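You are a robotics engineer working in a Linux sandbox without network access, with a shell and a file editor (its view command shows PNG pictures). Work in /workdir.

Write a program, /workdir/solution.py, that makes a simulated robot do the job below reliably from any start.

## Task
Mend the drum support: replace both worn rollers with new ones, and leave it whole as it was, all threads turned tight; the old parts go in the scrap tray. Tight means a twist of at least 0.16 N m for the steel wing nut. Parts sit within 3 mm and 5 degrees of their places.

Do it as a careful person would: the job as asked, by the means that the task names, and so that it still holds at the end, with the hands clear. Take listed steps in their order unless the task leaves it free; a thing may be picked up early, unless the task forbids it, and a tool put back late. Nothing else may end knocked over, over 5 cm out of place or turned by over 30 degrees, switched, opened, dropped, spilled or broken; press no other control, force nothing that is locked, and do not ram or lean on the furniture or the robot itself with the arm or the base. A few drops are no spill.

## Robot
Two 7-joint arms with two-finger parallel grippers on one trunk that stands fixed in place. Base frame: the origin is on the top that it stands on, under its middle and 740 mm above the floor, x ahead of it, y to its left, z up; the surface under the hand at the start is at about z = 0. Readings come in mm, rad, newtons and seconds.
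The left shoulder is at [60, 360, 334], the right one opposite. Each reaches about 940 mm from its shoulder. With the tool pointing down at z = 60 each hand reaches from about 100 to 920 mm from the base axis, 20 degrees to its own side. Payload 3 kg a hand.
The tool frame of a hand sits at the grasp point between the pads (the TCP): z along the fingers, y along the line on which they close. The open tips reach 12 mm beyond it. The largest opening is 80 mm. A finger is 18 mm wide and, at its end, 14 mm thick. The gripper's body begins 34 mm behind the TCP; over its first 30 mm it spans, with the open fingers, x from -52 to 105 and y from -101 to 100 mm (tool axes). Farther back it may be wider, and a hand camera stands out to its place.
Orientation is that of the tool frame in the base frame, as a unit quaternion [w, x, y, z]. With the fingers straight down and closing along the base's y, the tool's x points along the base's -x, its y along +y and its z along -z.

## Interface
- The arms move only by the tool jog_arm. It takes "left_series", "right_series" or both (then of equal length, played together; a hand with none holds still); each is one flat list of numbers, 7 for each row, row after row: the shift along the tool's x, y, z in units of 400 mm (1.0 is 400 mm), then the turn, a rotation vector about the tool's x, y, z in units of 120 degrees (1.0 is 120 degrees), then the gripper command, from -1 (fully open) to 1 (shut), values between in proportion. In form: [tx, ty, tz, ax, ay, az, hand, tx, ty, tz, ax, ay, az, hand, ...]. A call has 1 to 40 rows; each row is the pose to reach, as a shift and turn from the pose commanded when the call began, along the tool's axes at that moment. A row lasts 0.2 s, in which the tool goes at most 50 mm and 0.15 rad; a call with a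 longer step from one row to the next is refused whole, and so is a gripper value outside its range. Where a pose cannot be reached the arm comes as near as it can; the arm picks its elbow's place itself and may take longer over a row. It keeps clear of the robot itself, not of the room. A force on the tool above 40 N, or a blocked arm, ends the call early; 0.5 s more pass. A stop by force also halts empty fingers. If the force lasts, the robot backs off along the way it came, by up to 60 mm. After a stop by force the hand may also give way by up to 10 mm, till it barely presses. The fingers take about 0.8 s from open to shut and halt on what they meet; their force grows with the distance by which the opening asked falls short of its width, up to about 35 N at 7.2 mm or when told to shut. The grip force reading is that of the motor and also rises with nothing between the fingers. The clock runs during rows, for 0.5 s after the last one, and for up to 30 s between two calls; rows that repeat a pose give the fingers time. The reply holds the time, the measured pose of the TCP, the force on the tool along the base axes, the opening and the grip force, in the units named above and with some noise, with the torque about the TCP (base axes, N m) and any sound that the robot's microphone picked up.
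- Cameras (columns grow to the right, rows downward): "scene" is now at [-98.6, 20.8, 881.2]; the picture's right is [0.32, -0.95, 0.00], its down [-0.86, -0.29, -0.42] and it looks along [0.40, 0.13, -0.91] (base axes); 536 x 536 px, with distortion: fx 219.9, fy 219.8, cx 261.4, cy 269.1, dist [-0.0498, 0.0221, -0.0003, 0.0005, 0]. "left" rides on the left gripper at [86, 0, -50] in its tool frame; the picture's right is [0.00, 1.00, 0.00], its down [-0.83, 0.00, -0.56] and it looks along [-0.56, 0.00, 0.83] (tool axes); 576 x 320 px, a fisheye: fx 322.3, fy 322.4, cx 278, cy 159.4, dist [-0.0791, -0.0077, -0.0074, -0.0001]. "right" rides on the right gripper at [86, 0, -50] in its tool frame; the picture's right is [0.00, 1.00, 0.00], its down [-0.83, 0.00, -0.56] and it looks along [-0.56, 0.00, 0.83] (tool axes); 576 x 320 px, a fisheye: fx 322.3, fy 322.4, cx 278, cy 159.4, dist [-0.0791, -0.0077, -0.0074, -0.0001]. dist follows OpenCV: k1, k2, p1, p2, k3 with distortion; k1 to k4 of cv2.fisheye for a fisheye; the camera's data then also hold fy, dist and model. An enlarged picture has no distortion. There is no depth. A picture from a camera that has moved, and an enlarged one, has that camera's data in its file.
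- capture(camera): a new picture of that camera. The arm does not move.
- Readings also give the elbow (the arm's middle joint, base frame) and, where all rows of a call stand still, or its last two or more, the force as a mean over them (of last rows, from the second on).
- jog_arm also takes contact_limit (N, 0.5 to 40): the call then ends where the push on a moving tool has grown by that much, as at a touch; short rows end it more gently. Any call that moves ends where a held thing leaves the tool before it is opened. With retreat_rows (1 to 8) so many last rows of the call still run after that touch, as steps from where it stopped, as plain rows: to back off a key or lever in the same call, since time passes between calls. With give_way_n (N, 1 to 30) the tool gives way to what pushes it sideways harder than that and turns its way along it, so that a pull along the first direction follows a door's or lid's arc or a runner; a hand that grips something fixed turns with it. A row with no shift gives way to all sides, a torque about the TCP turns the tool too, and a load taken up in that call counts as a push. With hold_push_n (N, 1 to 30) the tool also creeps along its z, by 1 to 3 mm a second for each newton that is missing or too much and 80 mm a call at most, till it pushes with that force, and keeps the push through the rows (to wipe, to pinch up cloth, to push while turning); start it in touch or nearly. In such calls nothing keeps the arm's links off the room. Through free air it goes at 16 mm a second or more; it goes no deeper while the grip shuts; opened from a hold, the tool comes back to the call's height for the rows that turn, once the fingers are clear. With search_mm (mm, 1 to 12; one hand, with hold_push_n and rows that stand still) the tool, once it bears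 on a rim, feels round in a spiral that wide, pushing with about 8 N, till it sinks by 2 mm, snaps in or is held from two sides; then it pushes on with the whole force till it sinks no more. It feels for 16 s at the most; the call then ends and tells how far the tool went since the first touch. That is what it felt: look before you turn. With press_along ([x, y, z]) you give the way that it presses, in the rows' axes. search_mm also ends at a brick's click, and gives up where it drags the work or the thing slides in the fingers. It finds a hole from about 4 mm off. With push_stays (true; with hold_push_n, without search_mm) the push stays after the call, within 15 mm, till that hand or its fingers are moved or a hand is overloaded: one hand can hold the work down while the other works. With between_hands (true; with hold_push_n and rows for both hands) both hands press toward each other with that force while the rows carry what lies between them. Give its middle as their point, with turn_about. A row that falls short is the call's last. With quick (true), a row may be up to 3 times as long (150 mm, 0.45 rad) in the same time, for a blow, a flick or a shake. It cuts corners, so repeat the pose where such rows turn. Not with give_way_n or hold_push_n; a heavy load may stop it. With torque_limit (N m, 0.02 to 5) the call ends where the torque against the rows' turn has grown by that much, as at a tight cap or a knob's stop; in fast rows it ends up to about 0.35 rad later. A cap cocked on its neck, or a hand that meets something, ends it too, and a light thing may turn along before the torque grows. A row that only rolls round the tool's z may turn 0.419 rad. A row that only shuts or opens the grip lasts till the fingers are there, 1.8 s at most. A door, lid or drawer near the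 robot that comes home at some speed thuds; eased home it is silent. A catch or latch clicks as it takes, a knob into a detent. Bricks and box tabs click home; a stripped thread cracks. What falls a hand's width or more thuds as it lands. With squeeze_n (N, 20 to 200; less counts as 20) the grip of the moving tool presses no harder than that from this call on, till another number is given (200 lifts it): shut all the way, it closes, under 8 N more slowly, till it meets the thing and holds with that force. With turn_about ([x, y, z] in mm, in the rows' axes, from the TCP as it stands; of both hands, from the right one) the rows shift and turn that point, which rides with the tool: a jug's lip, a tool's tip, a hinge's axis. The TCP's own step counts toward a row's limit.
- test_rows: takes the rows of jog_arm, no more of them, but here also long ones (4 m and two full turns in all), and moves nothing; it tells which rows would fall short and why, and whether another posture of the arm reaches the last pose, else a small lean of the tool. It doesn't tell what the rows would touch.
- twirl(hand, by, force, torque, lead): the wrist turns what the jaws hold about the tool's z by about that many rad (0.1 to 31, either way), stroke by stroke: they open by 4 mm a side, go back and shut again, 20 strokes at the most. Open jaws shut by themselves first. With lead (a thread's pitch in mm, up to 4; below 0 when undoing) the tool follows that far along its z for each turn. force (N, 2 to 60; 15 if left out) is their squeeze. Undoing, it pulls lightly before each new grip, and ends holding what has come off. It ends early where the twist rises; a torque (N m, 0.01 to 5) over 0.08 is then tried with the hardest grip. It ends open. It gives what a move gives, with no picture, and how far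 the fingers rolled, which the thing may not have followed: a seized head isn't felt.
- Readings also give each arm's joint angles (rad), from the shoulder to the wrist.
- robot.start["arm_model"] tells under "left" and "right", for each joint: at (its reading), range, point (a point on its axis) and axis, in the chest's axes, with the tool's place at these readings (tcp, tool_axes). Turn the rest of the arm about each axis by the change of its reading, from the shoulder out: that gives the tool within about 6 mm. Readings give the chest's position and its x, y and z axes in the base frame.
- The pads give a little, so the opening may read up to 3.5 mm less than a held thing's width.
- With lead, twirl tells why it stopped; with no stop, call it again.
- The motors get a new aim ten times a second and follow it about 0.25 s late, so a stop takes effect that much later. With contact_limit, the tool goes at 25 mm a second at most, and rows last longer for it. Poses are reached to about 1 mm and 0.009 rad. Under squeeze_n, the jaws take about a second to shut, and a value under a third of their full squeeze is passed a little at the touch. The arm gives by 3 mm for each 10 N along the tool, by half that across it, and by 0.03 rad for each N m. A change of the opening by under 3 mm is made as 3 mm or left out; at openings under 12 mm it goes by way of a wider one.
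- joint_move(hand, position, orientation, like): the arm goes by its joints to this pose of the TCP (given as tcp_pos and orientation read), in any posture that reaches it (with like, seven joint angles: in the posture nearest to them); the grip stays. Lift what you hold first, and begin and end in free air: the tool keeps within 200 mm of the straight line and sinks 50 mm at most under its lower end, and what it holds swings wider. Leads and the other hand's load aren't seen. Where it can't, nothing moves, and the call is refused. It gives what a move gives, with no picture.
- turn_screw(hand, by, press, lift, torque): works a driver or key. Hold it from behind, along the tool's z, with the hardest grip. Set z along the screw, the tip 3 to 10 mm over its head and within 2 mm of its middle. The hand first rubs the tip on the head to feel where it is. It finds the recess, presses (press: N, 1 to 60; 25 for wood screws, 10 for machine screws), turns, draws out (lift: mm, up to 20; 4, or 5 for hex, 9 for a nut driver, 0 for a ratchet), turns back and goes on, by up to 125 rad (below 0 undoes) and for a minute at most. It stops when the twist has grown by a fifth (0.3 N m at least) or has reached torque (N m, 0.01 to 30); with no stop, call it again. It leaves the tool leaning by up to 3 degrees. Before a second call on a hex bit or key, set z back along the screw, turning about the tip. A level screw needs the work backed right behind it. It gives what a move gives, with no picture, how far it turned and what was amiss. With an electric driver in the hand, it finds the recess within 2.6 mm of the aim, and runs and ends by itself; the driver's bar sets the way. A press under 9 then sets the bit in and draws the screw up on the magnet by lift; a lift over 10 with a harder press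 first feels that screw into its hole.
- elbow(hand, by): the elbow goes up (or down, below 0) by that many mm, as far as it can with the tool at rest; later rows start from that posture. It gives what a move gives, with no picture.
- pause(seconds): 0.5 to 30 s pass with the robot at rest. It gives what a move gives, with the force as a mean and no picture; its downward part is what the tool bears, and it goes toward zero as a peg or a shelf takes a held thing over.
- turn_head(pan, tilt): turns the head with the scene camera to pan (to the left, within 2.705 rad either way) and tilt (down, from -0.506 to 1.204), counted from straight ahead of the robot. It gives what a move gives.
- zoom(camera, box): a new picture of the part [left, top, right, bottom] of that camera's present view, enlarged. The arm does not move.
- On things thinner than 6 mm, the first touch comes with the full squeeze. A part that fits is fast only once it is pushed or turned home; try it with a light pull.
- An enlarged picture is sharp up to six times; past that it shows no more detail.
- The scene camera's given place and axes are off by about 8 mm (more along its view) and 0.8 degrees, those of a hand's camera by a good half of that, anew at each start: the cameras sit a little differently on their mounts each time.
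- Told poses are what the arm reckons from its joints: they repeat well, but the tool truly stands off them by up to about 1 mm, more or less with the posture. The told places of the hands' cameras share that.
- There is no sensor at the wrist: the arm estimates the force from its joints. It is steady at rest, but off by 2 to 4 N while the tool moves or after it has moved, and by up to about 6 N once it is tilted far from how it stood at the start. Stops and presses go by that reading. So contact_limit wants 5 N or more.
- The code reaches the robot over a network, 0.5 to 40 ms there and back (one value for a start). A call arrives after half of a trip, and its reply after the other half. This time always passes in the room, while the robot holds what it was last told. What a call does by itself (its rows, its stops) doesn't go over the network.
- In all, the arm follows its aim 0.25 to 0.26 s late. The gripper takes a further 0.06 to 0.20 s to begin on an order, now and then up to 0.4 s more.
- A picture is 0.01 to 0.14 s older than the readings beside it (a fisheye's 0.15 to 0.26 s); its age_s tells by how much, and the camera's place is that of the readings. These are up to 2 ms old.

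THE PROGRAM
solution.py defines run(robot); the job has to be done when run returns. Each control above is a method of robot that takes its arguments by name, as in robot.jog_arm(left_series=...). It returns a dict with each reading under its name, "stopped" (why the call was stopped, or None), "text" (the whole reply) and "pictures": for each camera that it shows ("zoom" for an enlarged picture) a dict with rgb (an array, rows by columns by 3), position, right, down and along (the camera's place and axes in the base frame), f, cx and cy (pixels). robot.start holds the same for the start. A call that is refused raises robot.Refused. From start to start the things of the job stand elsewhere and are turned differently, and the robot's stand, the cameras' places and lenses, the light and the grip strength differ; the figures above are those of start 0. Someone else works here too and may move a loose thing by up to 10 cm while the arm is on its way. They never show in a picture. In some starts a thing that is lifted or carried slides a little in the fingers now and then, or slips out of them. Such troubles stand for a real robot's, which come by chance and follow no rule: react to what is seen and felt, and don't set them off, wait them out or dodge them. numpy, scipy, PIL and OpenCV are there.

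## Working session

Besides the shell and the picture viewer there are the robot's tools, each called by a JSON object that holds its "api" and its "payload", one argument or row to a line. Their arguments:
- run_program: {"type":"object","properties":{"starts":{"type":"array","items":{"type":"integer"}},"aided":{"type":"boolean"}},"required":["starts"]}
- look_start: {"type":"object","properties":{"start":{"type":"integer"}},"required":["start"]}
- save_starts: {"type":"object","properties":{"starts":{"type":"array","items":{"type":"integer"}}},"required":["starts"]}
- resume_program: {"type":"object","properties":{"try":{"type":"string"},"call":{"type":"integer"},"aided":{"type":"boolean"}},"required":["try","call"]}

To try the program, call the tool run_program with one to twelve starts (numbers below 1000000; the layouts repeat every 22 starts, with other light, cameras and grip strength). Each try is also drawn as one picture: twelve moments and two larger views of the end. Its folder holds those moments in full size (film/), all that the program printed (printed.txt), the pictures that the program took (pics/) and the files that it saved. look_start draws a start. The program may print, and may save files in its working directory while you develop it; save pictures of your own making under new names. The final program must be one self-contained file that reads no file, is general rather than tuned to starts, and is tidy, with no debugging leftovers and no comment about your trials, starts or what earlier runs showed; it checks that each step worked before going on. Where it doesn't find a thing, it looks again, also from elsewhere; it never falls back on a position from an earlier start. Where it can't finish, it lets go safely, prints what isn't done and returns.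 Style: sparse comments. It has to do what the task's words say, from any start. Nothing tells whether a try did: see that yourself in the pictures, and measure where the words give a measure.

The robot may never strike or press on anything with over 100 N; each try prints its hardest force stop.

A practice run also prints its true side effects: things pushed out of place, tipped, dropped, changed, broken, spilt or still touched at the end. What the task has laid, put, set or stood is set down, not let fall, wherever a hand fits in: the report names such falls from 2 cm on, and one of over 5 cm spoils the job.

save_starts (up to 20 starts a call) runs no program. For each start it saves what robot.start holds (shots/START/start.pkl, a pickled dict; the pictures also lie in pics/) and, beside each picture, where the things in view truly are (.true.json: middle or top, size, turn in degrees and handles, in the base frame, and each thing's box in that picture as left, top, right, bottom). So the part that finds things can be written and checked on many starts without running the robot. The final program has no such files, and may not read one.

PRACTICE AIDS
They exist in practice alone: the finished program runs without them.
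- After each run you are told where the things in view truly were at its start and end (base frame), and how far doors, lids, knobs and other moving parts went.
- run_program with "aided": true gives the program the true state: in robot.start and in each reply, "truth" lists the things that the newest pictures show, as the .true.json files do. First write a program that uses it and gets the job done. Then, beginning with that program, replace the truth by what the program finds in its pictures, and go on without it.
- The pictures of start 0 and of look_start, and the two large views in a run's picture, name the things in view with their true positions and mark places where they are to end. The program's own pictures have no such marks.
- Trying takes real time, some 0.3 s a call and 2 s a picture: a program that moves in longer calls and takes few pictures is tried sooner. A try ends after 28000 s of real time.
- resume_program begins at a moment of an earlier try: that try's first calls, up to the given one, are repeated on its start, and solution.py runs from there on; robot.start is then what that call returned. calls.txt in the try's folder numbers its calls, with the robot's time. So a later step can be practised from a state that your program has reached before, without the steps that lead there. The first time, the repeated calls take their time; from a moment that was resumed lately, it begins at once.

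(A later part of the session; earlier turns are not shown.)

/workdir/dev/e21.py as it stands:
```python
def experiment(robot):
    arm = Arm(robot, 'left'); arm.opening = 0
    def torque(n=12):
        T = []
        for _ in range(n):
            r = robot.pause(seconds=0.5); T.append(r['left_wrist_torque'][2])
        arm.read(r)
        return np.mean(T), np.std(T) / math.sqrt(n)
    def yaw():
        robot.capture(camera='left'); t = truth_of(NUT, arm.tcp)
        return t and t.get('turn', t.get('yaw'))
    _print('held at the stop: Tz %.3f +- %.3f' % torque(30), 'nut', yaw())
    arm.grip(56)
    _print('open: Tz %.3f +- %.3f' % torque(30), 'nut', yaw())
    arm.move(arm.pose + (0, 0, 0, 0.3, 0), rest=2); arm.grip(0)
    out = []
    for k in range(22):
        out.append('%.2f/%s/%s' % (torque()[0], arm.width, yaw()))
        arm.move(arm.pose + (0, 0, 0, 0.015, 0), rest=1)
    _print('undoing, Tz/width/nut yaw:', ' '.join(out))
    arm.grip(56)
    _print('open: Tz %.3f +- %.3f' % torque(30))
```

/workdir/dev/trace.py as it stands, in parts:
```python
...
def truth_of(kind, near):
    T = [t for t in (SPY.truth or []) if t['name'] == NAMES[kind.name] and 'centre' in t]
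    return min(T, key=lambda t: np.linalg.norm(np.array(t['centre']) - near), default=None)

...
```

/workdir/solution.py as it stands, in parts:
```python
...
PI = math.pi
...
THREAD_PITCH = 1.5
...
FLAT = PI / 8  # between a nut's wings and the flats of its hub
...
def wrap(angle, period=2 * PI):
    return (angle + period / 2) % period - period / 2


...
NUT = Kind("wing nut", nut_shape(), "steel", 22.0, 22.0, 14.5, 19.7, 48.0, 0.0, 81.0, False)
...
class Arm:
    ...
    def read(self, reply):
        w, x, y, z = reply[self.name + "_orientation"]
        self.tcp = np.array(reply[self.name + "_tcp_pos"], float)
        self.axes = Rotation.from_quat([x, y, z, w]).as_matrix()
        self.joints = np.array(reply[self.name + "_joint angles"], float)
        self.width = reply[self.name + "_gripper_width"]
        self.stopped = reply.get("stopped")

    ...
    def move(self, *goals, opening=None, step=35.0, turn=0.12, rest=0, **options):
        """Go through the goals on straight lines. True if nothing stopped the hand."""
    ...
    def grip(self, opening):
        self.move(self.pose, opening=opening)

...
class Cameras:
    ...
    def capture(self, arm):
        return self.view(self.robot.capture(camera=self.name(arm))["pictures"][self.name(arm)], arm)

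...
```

```bash
cd /workdir && awk '/^class Arm/{f=1} f{print NR": "$0; n++} n>150{exit}' solution.py
```

```text
483: class Arm:
484:     def __init__(self, robot, name):
485:         self.robot, self.name = robot, name
486:         self.chain = Chain(robot.start["arm_model"][name], np.array(robot.start["chest position"]))
487:         self.load, self.load_place, self.load_axes = None, np.zeros(3), np.eye(3)
488:         self.support, self.parked = None, False  # the support is where this arm's own camera found it
489:         self.read(robot.start)
490:         self.resync()
491:         self.opening = self.width
492: 
493:     def read(self, reply):
494:         w, x, y, z = reply[self.name + "_orientation"]
495:         self.tcp = np.array(reply[self.name + "_tcp_pos"], float)
496:         self.axes = Rotation.from_quat([x, y, z, w]).as_matrix()
497:         self.joints = np.array(reply[self.name + "_joint angles"], float)
498:         self.width = reply[self.name + "_gripper_width"]
499:         self.stopped = reply.get("stopped")
500: 
501:     def resync(self):
502:         """Take the measured pose for the commanded one, as the robot does after a stop."""
503:         near = self.chain.yaw_of(self.joints)
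504:         yaw = near + wrap(math.atan2(self.axes[1, 1], self.axes[0, 1]) - PI / 2 - near)
505:         self.pose = np.array([*self.tcp, yaw, math.asin(self.axes[2, 0])])
506:         self.aim, self.aim_axes = self.tcp.copy(), self.axes.copy()
507: 
508:     @property
509:     def tilt(self):
510:         """A sideways tilt, which only a stop can leave and no pose expresses."""
511:         return abs(self.aim_axes[2, 1])
512: 
513:     def trim(self):
514:         """In free air, draw the reckoned command toward the readings."""
515:         error, twist = self.tcp - self.aim, Rotation.from_matrix(self.axes @ self.aim_axes.T).as_rotvec()
516:         if np.linalg.norm(error) > 1.8 or np.linalg.norm(twist) > 0.025:
517:             return self.resync()
518:         self.aim, self.aim_axes = self.aim + 0.3 * error, rotation(0.25 * twist) @ self.aim_axes
519: 
520:     def series(self, poses, openings):
521:         shifts = (poses[:, :3] - self.aim) @ self.aim_axes / 400
522:         turns = Rotation.from_matrix(self.aim_axes.T @ tool_axes(poses)).as_rotvec()
523:         for before, turn in zip(turns, turns[1:]):
524:             if np.linalg.norm(turn - before) > PI:
525:                 turn *= 1 - 2 * PI / np.linalg.norm(turn)
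526:         grips = np.clip(1 - np.broadcast_to(openings, len(poses)) / 40, -1, 1)
527:         rows = np.column_stack([shifts, turns / (2 * PI / 3), grips])
528:         lead = np.linspace(rows[0] * (np.arange(7) == 6), rows[0], 2 + int(self.tilt / 0.04))[1:-1]
529:         return {self.name + "_series": np.vstack([lead, rows]).ravel().tolist()}
530: 
531:     def play(self, poses, openings, **options):
532:         """One jog through the poses. True if it ran to its end."""
533:         poses = np.array(poses, float)
534:         self.opening = float(np.ravel(openings)[-1])
535:         try:
536:             reply = self.robot.jog_arm(**self.series(poses, openings), **options)
537:         except self.robot.Refused as refusal:
538:             self.resync()
539:             raise Setback(f"the {self.name} arm refused a move: {refusal}") from None
540:         self.read(reply)
541:         if "out of reach" in reply["text"]:
542:             self.resync()
543:             raise Setback(f"the {self.name} arm fell short of a pose")
544:         if self.stopped and "on the row's line" in self.stopped:
545:             way = poses[-1, :3] - self.aim
546:             self.aim = self.aim + way * ((self.tcp - self.aim) @ way) / max(way @ way, 1e-9)
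547:             self.pose = np.array([*self.aim, *poses[-1, 3:]])
548:             self.aim_axes = tool_axes(self.pose)
549:         elif self.stopped or "hold_push_n" in options:
550:             self.resync()
551:         else:
552:             self.pose, self.aim, self.aim_axes = poses[-1], poses[-1, :3].copy(), tool_axes(poses[-1])
553:         if self.load and self.opening == 0 and self.width < 2.5:
554:             part, self.load = self.load, None
555:             part.place, part.post, part.lost = self.tcp * (1, 1, 0), None, True
556:             raise Setback(f"the {part.kind.name} slipped out of the {self.name} hand")
557:         if self.load and "left the tool" in (self.stopped or ""):
558:             raise Setback(f"the {self.load.kind.name} is slipping out of the {self.name} hand")
559:         return not self.stopped
560: 
561:     def move(self, *goals, opening=None, step=35.0, turn=0.12, rest=0, **options):
562:         """Go through the goals on straight lines. True if nothing stopped the hand."""
563:         stops = [self.pose, *(np.array(goal, float) for goal in goals)]
564:         if self.tilt > 0.025 and not self.play([self.pose], self.opening):
565:             return False
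566:         rows = np.vstack([between(a, b, step, turn) for a, b in zip(stops, stops[1:])] + [stops[-1]] * rest)
567:         while len(rows):
568:             wide = np.linalg.norm(rows[:40, 3:] - self.pose[3:], axis=1) > 3.0
569:             count = wide.argmax() if wide.any() else len(wide)
570:             if not self.play(rows[:count], self.opening if opening is None else opening, **options):
571:                 return False
572:             rows = rows[count:]
573:         return True
574: 
575:     def cruise(self, goals, opening):
576:         """Go through the goals in free air, leg by leg, since the elbow drifts sideways on a long way."""
577:         stops = [self.pose, *goals]
578:         for leg in np.vstack([between(a, b, 350, 2.2) for a, b in zip(stops, stops[1:])]):
579:             if not self.move(leg, opening=opening, rest=2):
580:                 raise Setback(f"the {self.name} arm was stopped on its way: {self.stopped}")
581:             self.raise_elbow()
582:         self.trim()
583: 
584:     def grip(self, opening):
585:         self.move(self.pose, opening=opening)
586: 
587:     def attach(self, part):
588:         self.load = part
589:         self.load_place, self.load_axes = (part.place - self.aim) @ self.aim_axes, self.aim_axes.T @ part.axes
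590: 
591:     def carried(self, pose):
592:         """The place and axes of the load with the hand at that pose."""
593:         axes = tool_axes(pose)
594:         return pose[:3] + axes @ self.load_place, axes @ self.load_axes
595: 
596:     def load_points(self):
597:         """In the tool's frame."""
598:         return self.load_place + self.load.kind.shape.points @ self.load_axes.T
599: 
600:     def feel_down(self, z, step=2.0, limit=5.0):
601:         """Lower the hand to z. True if it touched something on the way."""
602:         return not self.move(at_height(self.pose, z), step=step, contact_limit=limit)
603: 
604:     def in_reach(self, goals):
605:         stops = [self.pose, *goals]
606:         rows = np.vstack([between(a, b, 150, 1.0) for a, b in zip(stops, stops[1:])])[:40]
607:         try:
608:             text = self.robot.test_rows(**self.series(rows, self.opening))["text"]
609:         except self.robot.Refused:
610:             return True
611:         return "fall short" not in text
612: 
613:     def raise_elbow(self):
614:         if abs(self.joints[2]) > 0.3:
615:             try:
616:                 self.read(self.robot.elbow(hand=self.name, by=200))
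617:             except self.robot.Refused:
618:                 return
619:             self.trim()
620: 
621:     def straighten(self):
622:         """Keep the pose, but take the posture with the elbow upright and the shoulder facing the hand."""
623:         x, y, z, w = Rotation.from_matrix(self.axes).as_quat().tolist()
624:         like = self.chain.joints_for(self.pose[None])[0][0].tolist()
625:         with suppress(self.robot.Refused):
626:             self.read(self.robot.joint_move(hand=self.name, position=self.tcp.tolist(), orientation=[w, x, y, z],
627:                                             like=like))
628:             self.resync()
629: 
630:     def solids(self):
631:         tcp, tool, pivots, _ = (value[0] for value in self.chain.forward(self.joints[None]))
632:         return [rod(pivots[0], pivots[0], 135), rod(pivots[0], pivots[3], 80), rod(pivots[3], pivots[4], 70),
633:                 rod(tcp - 200 * tool[:, 2], tcp - 70 * tool[:, 2], 110)]
```

```bash
cd /workdir && python3 - <<'E'
s=open('runs/065_start319/solution.py').read()
i=s.rindex('def experiment(robot):')
s=s[:i]+'''def experiment(robot):
    arm = Arm(robot, 'left'); arm.opening = 0
    def state(n=3):
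        T = []
        for _ in range(n):
            r = robot.pause(seconds=0.5); T.append(r['left_wrist_torque'][2])
        arm.read(r)
        robot.capture(camera='left'); t = truth_of(NUT, arm.tcp)
        hand = math.degrees(math.atan2(arm.axes[1, 1], arm.axes[0, 1]))
        return dict(T=np.mean(T), w=arm.width, nut=t['yaw'], hand=hand, fz=r['left_force'][2], z=t['centre'][2])
    def show(s): return '%.1f|%.0f|%.2f|%.1f|%.0f' % (s['hand'], s['nut'], s['T'], s['w'], s['fz'])
    def regrip():
        arm.grip(56); s = state()
        off = wrap(math.radians(s['nut'] - s['hand']) + FLAT, PI / 4)
        if abs(wrap(math.radians(s['hand'] - s['nut']) + off, PI)) > 0.6: off = wrap(math.radians(s['nut'] - s['hand']) + FLAT, PI)
        arm.move(arm.pose + (0, 0, 0, off, 0), rest=2); o = state(); arm.grip(0)
        _print(' open', show(o), 'shut', show(state()))
    def sweep(name, step, n, cap=0.75):
        out = []
        for _ in range(n):
            arm.move(arm.pose + step * np.array([0, 0, THREAD_PITCH / (2 * PI), 1, 0]), rest=1); s = state(); out.append(show(s))
            if abs(s['T']) > cap or s['w'] > 21: break
        _print(name, 'hand|nut|Tz|width|Fz:', ' '.join(out))
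    _print('at resume', show(state()))
    regrip()
    sweep('undo', 0.04, 20)
    sweep('tighten', -0.04, 36)
    regrip()
    sweep('undo', 0.04, 20)
'''
open('dev/torque_curve.py','w').write(s)
open('solution.py','w').write(s)
E
python3 -m py_compile solution.py && echo ok
```

```text
ok
```

{"api": "resume_program", "payload": {
  "try": "070_start340",
  "call": 511,
  "aided": true
}}

```text
start 340: the program ran to its end; ended at 885 s after 49 calls; force stops 0; side effects: drum nut is still touched; picture: runs/073_start340/film.png
truly, at the start (base frame, mm): new roller middle [376.0, 27.0, 15.0], turned 106.0 degrees; spacer sleeve middle [407.0, 244.0, 67.0], turned -135.0 degrees; new roller middle [103.0, 143.0, 15.0], turned -107.0 degrees; spacer sleeve middle [279.0, 117.0, 67.0], turned -135.0 degrees; tie bar middle [343.0, 180.0, 86.0], turned -135.0 degrees; idler pulley middle [375.0, 148.0, 37.0], turned -135.0 degrees; steel wing nut middle [407.0, 244.0, 92.0], turned -135.0 degrees; steel wing nut middle [279.0, 117.0, 92.0], turned -135.0 degrees; pulley clip middle [375.0, 148.0, 52.0], turned -135.0 degrees; worn roller middle [407.0, 244.0, 43.0], turned -135.0 degrees; worn roller middle [279.0, 117.0, 43.0], turned -135.0 degrees; drum scrap top [438.0, 424.0, 4.0], turned -135.0 degrees; drum support leaflet middle [611.0, -7.0, 133.0], turned -127.0 degrees; scrap tray middle [438.0, 424.0, 18.0], turned -135.0 degrees
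truly, at the end (base frame, mm): new roller middle [280.0, 117.0, 43.0], turned 76.0 degrees; spacer sleeve middle [407.0, 245.0, 67.0], turned -179.0 degrees; new roller middle [407.0, 244.0, 43.0], turned -107.0 degrees; spacer sleeve middle [279.0, 117.0, 67.0], turned -165.0 degrees; tie bar middle [343.0, 180.0, 86.0], turned -134.0 degrees; idler pulley middle [375.0, 148.0, 37.0], turned -135.0 degrees; steel wing nut middle [407.0, 244.0, 92.0], turned -136.0 degrees; steel wing nut middle [235.0, -32.0, 11.0], turned -68.0 degrees; pulley clip middle [375.0, 148.0, 52.0], turned -135.0 degrees; worn roller middle [465.0, 450.0, 19.0], turned -87.0 degrees; worn roller middle [419.0, 402.0, 19.0], turned -127.0 degrees; drum scrap top [438.0, 424.0, 4.0], turned -135.0 degrees; scrap tray middle [438.0, 424.0, 18.0], turned -135.0 degrees; drum support leaflet middle [611.0, -7.0, 133.0], turned -127.0 degrees
at resume 90.3|-136|0.66|21.6|-2
 open 66.6|-136|0.19|55.5|0 shut 66.8|-136|0.30|40.1|-0
undo hand|nut|Tz|width|Fz: 68.7|-136|0.38|39.5|-0
tighten hand|nut|Tz|width|Fz: 68.1|-136|1.04|39.6|-1
 open 65.0|-136|0.20|55.5|-1 shut 65.0|-136|0.30|40.5|-1
undo hand|nut|Tz|width|Fz: 67.3|-136|0.20|39.9|-1
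```

{"api": "resume_program", "payload": {
  "try": "070_start340",
  "call": 67,
  "aided": true
}}

```text
start 340: the program crashed; ended at 108 s after 10 calls; force stops 0; side effects: none; picture: runs/074_start340/film.png
truly, at the start (base frame, mm): new roller middle [376.0, 27.0, 15.0], turned 106.0 degrees; spacer sleeve middle [407.0, 244.0, 67.0], turned -135.0 degrees; new roller middle [103.0, 143.0, 15.0], turned -107.0 degrees; spacer sleeve middle [279.0, 117.0, 67.0], turned -135.0 degrees; tie bar middle [343.0, 180.0, 86.0], turned -135.0 degrees; idler pulley middle [375.0, 148.0, 37.0], turned -135.0 degrees; steel wing nut middle [407.0, 244.0, 92.0], turned -135.0 degrees; steel wing nut middle [279.0, 117.0, 92.0], turned -135.0 degrees; pulley clip middle [375.0, 148.0, 52.0], turned -135.0 degrees; worn roller middle [407.0, 244.0, 43.0], turned -135.0 degrees; worn roller middle [279.0, 117.0, 43.0], turned -135.0 degrees; drum scrap top [438.0, 424.0, 4.0], turned -135.0 degrees; drum support leaflet middle [611.0, -7.0, 133.0], turned -127.0 degrees; scrap tray middle [438.0, 424.0, 18.0], turned -135.0 degrees
truly, at the end (base frame, mm): new roller middle [376.0, 27.0, 15.0], turned 106.0 degrees; spacer sleeve middle [407.0, 244.0, 67.0], turned -135.0 degrees; new roller middle [103.0, 143.0, 15.0], turned -107.0 degrees; tie bar middle [343.0, 180.0, 86.0], turned -135.0 degrees; idler pulley middle [375.0, 148.0, 37.0], turned -135.0 degrees; steel wing nut middle [407.0, 244.0, 92.0], turned -123.0 degrees; steel wing nut middle [279.0, 117.0, 92.0], turned -135.0 degrees; pulley clip middle [375.0, 148.0, 52.0], turned -135.0 degrees; worn roller middle [407.0, 244.0, 43.0], turned -135.0 degrees; worn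 roller middle [279.0, 117.0, 43.0], turned -135.0 degrees; drum scrap top [438.0, 424.0, 4.0], turned -135.0 degrees; scrap tray middle [438.0, 424.0, 18.0], turned -135.0 degrees; drum support leaflet middle [611.0, -7.0, 133.0], turned -127.0 degrees
at resume 170.3|-123|0.05|19.8|3
Traceback (most recent call last):
  File "solution.py", line 2416, in run
    return (globals().get('experiment') or _run)(SPY)
           ~~~~~~~~~~~~~~~~~~~~~~~~~~~~~~~~~~~~~^^^^^
  File "solution.py", line 2453, in experiment
    regrip()
    ~~~~~~^^
  File "solution.py", line 2444, in regrip
    arm.move(arm.pose + (0, 0, 0, off, 0), rest=2); o = state(); arm.grip(0)
    ~~~~~~~~^^^^^^^^^^^^^^^^^^^^^^^^^^^^^^^^^^^^^^
  File "solution.py", line 570, in move
    if not self.play(rows[:count], self.opening if opening is None else opening, **options):
           ~~~~~~~~~^^^^^^^^^^^^^^^^^^^^^^^^^^^^^^^^^^^^^^^^^^^^^^^^^^^^^^^^^^^^^^^^^^^^^^^
  File "solution.py", line 543, in play
    raise Setback(f"the {self.name} arm fell short of a pose")
<run_path>.Setback: the left arm fell short of a pose
```

```bash
cd /workdir && cp final_059.py solution.py && md5sum solution.py
```

```text
0c51e351b25af1be1768e60fc099f33c  solution.py
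```

```bash
cd /workdir && python3 - <<'E'
s=open('dev/torque_curve.py').read()
a=s.index("        off = wrap(math.radians(s['nut'] - s['hand']) + FLAT, PI / 4)")
b=s.index("        arm.move(arm.pose + (0, 0, 0, off, 0), rest=2)")
s=s[:a]+"        off = min((wrap(math.radians(s['nut'] - s['hand'] + d), PI) for d in (67.5, 112.5)), key=abs)\n"+s[b:]
open('dev/torque_curve.py','w').write(s)
open('solution.py','w').write(s)
E
python3 -m py_compile solution.py && echo ok
```

```text
ok
```

{"api": "resume_program", "payload": {
  "try": "070_start340",
  "call": 511,
  "aided": true
}}

```text
start 340: the program ran to its end; ended at 1148 s after 374 calls; force stops 0; side effects: drum nut is still touched; picture: runs/075_start340/film.png
truly, at the start (base frame, mm): new roller middle [376.0, 27.0, 15.0], turned 106.0 degrees; spacer sleeve middle [407.0, 244.0, 67.0], turned -135.0 degrees; new roller middle [103.0, 143.0, 15.0], turned -107.0 degrees; spacer sleeve middle [279.0, 117.0, 67.0], turned -135.0 degrees; tie bar middle [343.0, 180.0, 86.0], turned -135.0 degrees; idler pulley middle [375.0, 148.0, 37.0], turned -135.0 degrees; steel wing nut middle [407.0, 244.0, 92.0], turned -135.0 degrees; steel wing nut middle [279.0, 117.0, 92.0], turned -135.0 degrees; pulley clip middle [375.0, 148.0, 52.0], turned -135.0 degrees; worn roller middle [407.0, 244.0, 43.0], turned -135.0 degrees; worn roller middle [279.0, 117.0, 43.0], turned -135.0 degrees; drum scrap top [438.0, 424.0, 4.0], turned -135.0 degrees; drum support leaflet middle [611.0, -7.0, 133.0], turned -127.0 degrees; scrap tray middle [438.0, 424.0, 18.0], turned -135.0 degrees
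truly, at the end (base frame, mm): new roller middle [280.0, 117.0, 43.0], turned 76.0 degrees; new roller middle [407.0, 244.0, 43.0], turned -107.0 degrees; tie bar middle [343.0, 180.0, 86.0], turned -134.0 degrees; idler pulley middle [375.0, 148.0, 37.0], turned -135.0 degrees; steel wing nut middle [407.0, 244.0, 93.0], turned -91.0 degrees; steel wing nut middle [235.0, -32.0, 11.0], turned -68.0 degrees; pulley clip middle [375.0, 148.0, 52.0], turned -135.0 degrees; worn roller middle [465.0, 450.0, 19.0], turned -87.0 degrees; worn roller middle [419.0, 402.0, 19.0], turned -127.0 degrees; drum scrap top [438.0, 424.0, 4.0], turned -135.0 degrees; scrap tray middle [438.0, 424.0, 18.0], turned -135.0 degrees; drum support leaflet middle [611.0, -7.0, 133.0], turned -127.0 degrees
at resume 90.3|-136|0.66|21.6|-2
 open 111.5|-136|0.19|55.5|0 shut 111.5|-135|0.18|19.8|0
undo hand|nut|Tz|width|Fz: 113.3|-135|0.01|19.8|0 115.5|-133|0.13|19.8|1 117.7|-131|-0.00|19.8|-1 120.3|-128|-0.02|19.8|-0 122.4|-126|-0.00|19.8|-0 125.0|-124|-0.12|19.8|-0 127.2|-122|-0.04|19.8|-0 129.4|-119|-0.01|19.8|-0 131.7|-117|0.06|19.8|-0 133.9|-115|0.01|19.8|-1 136.3|-112|0.11|19.8|0 138.8|-110|0.09|19.8|0 140.9|-108|0.06|19.8|-1 143.4|-105|0.06|19.8|0 145.5|-103|0.15|19.8|0 148.2|-100|0.16|19.8|-1 150.1|-98|0.15|19.8|-0 152.4|-96|0.13|19.8|-2 155.0|-93|0.18|19.8|0 157.0|-91|0.22|19.8|-1
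tighten hand|nut|Tz|width|Fz: 154.8|-93|0.16|19.8|-1 152.8|-95|0.13|19.8|-1 150.6|-98|0.11|19.8|0 148.0|-100|0.16|19.8|-1 146.1|-102|0.23|19.8|-0 143.2|-105|0.23|19.8|-0 141.2|-107|0.24|19.8|0 139.2|-109|0.26|19.8|-1 136.7|-111|0.26|19.8|-1 134.3|-113|0.23|19.8|-0 132.2|-115|0.26|19.8|-1 130.0|-117|0.27|19.8|0 127.8|-119|0.33|19.8|-0 125.5|-121|0.28|19.8|-1 123.2|-123|0.27|19.8|-2 121.1|-125|0.31|19.8|-0 118.5|-128|0.31|19.8|-1 116.3|-130|0.25|19.8|-1 114.0|-132|0.32|19.8|-0 112.0|-134|0.37|19.8|1 109.5|-136|0.37|19.8|0 107.2|-136|0.47|20.0|-0 105.3|-136|0.44|20.2|0 103.0|-136|0.43|20.4|-1 100.4|-136|0.50|20.6|0 98.3|-136|0.43|20.8|-0 96.0|-136|0.46|20.9|-0 93.6|-136|0.47|21.1|-0
 open 111.6|-136|0.14|56.1|0 shut 111.6|-135|0.13|19.8|0
undo hand|nut|Tz|width|Fz: 113.3|-135|-0.07|19.8|0 115.7|-133|0.01|19.8|-0 118.0|-131|-0.01|19.8|-1 120.4|-128|-0.04|19.8|0 122.6|-126|0.00|19.8|-1 124.8|-124|-0.03|19.8|-0 127.3|-121|0.02|19.8|-1 129.5|-119|0.08|19.8|0 131.9|-117|0.16|19.8|0 134.0|-115|0.09|19.8|1 136.4|-112|0.04|19.8|-0 138.9|-110|0.05|19.8|-1 140.9|-108|0.12|19.8|1 143.5|-105|0.18|19.8|-1 145.8|-103|0.15|19.8|-0 148.0|-100|0.18|19.8|0 150.5|-98|0.17|19.8|0 152.5|-96|0.11|19.8|1 155.3|-93|0.21|19.8|-1 157.3|-91|0.13|19.8|0
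```

{"api": "resume_program", "payload": {
  "try": "070_start340",
  "call": 66,
  "aided": true
}}

```text
start 340: the program ran to its end; ended at 403 s after 379 calls; force stops 0; side effects: drum nut is still touched; picture: runs/076_start340/film.png
truly, at the start (base frame, mm): new roller middle [376.0, 27.0, 15.0], turned 106.0 degrees; spacer sleeve middle [407.0, 244.0, 67.0], turned -135.0 degrees; new roller middle [103.0, 143.0, 15.0], turned -107.0 degrees; spacer sleeve middle [279.0, 117.0, 67.0], turned -135.0 degrees; tie bar middle [343.0, 180.0, 86.0], turned -135.0 degrees; idler pulley middle [375.0, 148.0, 37.0], turned -135.0 degrees; steel wing nut middle [407.0, 244.0, 92.0], turned -135.0 degrees; steel wing nut middle [279.0, 117.0, 92.0], turned -135.0 degrees; pulley clip middle [375.0, 148.0, 52.0], turned -135.0 degrees; worn roller middle [407.0, 244.0, 43.0], turned -135.0 degrees; worn roller middle [279.0, 117.0, 43.0], turned -135.0 degrees; drum scrap top [438.0, 424.0, 4.0], turned -135.0 degrees; drum support leaflet middle [611.0, -7.0, 133.0], turned -127.0 degrees; scrap tray middle [438.0, 424.0, 18.0], turned -135.0 degrees
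truly, at the end (base frame, mm): new roller middle [376.0, 27.0, 15.0], turned 106.0 degrees; spacer sleeve middle [407.0, 244.0, 67.0], turned -135.0 degrees; new roller middle [103.0, 143.0, 15.0], turned -107.0 degrees; spacer sleeve middle [279.0, 117.0, 67.0], turned -135.0 degrees; tie bar middle [343.0, 180.0, 86.0], turned -135.0 degrees; idler pulley middle [375.0, 148.0, 37.0], turned -135.0 degrees; steel wing nut middle [407.0, 244.0, 93.0], turned -90.0 degrees; steel wing nut middle [279.0, 117.0, 92.0], turned -135.0 degrees; pulley clip middle [375.0, 148.0, 52.0], turned -135.0 degrees; worn roller middle [407.0, 244.0, 43.0], turned -135.0 degrees; worn roller middle [279.0, 117.0, 43.0], turned -135.0 degrees; drum scrap top [438.0, 424.0, 4.0], turned -135.0 degrees; scrap tray middle [438.0, 424.0, 18.0], turned -135.0 degrees; drum support leaflet middle [611.0, -7.0, 133.0], turned -127.0 degrees
at resume 157.6|-135|0.22|19.8|0
 open 157.6|-135|0.16|55.8|-0 shut 157.4|-135|0.16|19.8|1
undo hand|nut|Tz|width|Fz: 159.2|-134|-0.02|19.8|1 161.4|-132|-0.09|19.8|2 163.5|-130|-0.08|19.8|3 166.2|-128|-0.12|19.8|2 168.6|-126|-0.07|19.8|2 170.6|-124|-0.10|19.8|2 172.9|-121|-0.06|19.8|2 175.4|-119|-0.13|19.8|2 177.7|-116|-0.01|19.8|2 179.8|-114|-0.01|19.8|2 -177.7|-112|0.06|19.8|2 -175.4|-109|0.15|19.8|2 -172.9|-107|0.15|19.8|2 -170.6|-104|0.21|19.8|1 -168.6|-102|0.12|19.8|2 -166.0|-99|0.13|19.8|4 -163.7|-97|0.14|19.8|4 -161.4|-94|0.14|19.8|8 -159.2|-92|0.20|19.8|7 -156.9|-90|0.11|19.8|7
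tighten hand|nut|Tz|width|Fz: -159.0|-92|0.18|19.8|7 -161.3|-94|0.17|19.8|8 -163.6|-96|0.13|19.8|7 -165.8|-98|0.20|19.8|8 -168.1|-100|0.22|19.8|6 -170.3|-102|0.14|19.8|5 -173.0|-105|0.17|19.8|5 -175.1|-107|0.20|19.8|5 -177.6|-110|0.30|19.8|6 -179.7|-112|0.22|19.8|8 177.9|-114|0.21|19.8|8 175.8|-116|0.22|19.8|-0 173.5|-118|0.27|19.8|0 171.3|-120|0.30|19.8|-0 169.1|-122|0.39|19.8|-0 166.7|-124|0.33|19.8|6 164.5|-126|0.42|19.8|6 162.3|-128|0.36|19.8|1 160.2|-130|0.37|19.8|1 157.7|-132|0.30|19.8|2 155.7|-134|0.32|19.8|-5 153.2|-135|0.45|19.9|3 151.2|-135|0.44|20.1|3 148.4|-135|0.39|20.4|2 146.3|-135|0.36|20.6|5 144.1|-135|0.34|20.8|-0 142.0|-135|0.34|20.9|0 139.4|-135|0.30|21.0|2 137.2|-135|0.31|21.1|1
 open 157.4|-135|0.13|56.1|0 shut 157.4|-135|0.11|19.8|2
undo hand|nut|Tz|width|Fz: 159.2|-134|-0.06|19.8|0 161.6|-132|-0.10|19.8|1 163.9|-130|-0.17|19.8|0 166.4|-127|-0.07|19.8|0 168.6|-125|-0.05|19.8|-0 170.7|-123|0.01|19.8|6 173.3|-120|-0.07|19.8|8 175.4|-118|0.02|19.8|7 177.7|-116|0.04|19.8|8 -179.6|-113|0.09|19.8|8 -177.4|-111|0.08|19.8|6 -175.4|-109|0.05|19.8|6 -172.8|-106|0.13|19.8|4 -170.3|-104|0.08|19.8|4 -168.2|-101|0.04|19.8|0 -166.1|-99|0.07|19.8|0 -163.4|-96|0.14|19.8|-0 -161.4|-94|0.19|19.8|3 -158.8|-92|0.10|19.8|-0 -156.7|-90|0.18|19.8|0
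```

```bash
cd /workdir && cp final_059.py solution.py && md5sum solution.py
```

```text
0c51e351b25af1be1768e60fc099f33c  solution.py
```

View /workdir/runs/070_start330/film.png

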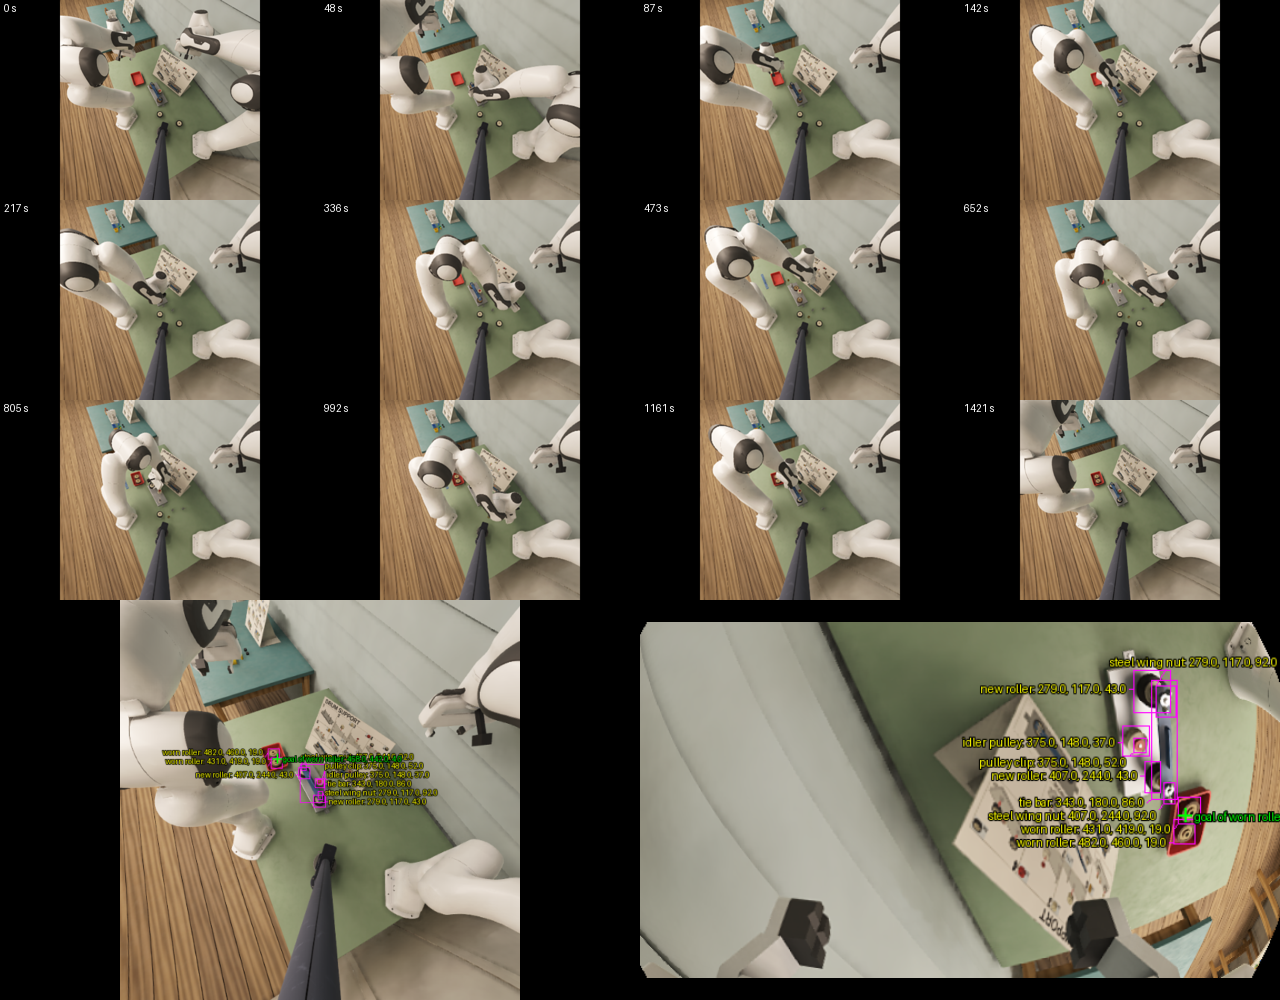

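```bash
cd /workdir && md5sum solution.py runs/070_start330/solution.py runs/059_start319/solution.py && grep -H "Setback" runs/059_start*/printed.txt runs/070_start*/printed.txt | sed 's#runs/##; s#/printed.txt##' && grep -L "is mended" runs/059_start*/printed.txt runs/070_start*/printed.txt
```

```text
0c51e351b25af1be1768e60fc099f33c  solution.py
0c51e351b25af1be1768e60fc099f33c  runs/070_start330/solution.py
0c51e351b25af1be1768e60fc099f33c  runs/059_start319/solution.py
059_start319:Setback: the worn roller is not where it was
059_start320:Setback: the tie bar slipped out of the right hand
059_start321:Setback: the sleeve slipped out of the left hand
059_start323:Setback: the wing nut slipped out of the left hand
059_start323:Setback: the worn roller is slipping out of the left hand
059_start323:Setback: the wing nut is not where it was
059_start323:Setback: the wing nut slipped out of the left hand
059_start324:Setback: the worn roller is not where it was
059_start328:Setback: the wing nut slipped out of the left hand
059_start328:Setback: the sleeve slipped out of the left hand
059_start329:Setback: the worn roller is slipping out of the right hand
070_start330:Setback: the worn roller slipped out of the left hand
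070_start330:Setback: the worn roller slipped out of the left hand
070_start330:Setback: the worn roller is slipping out of the left hand
070_start330:Setback: the sleeve slipped out of the left hand
070_start330:Setback: the left arm fell short of a pose
070_start330:Setback: the sleeve slipped out of the left hand
070_start334:Setback: the new roller is not where it was
070_start335:Setback: the worn roller is not where it was
070_start337:Setback: the wing nut slipped out of the left hand
070_start339:Setback: the worn roller slipped out of the left hand
070_start339:Setback: the wing nut slipped out of the left hand
070_start339:Setback: the wing nut slipped out of the left hand
```

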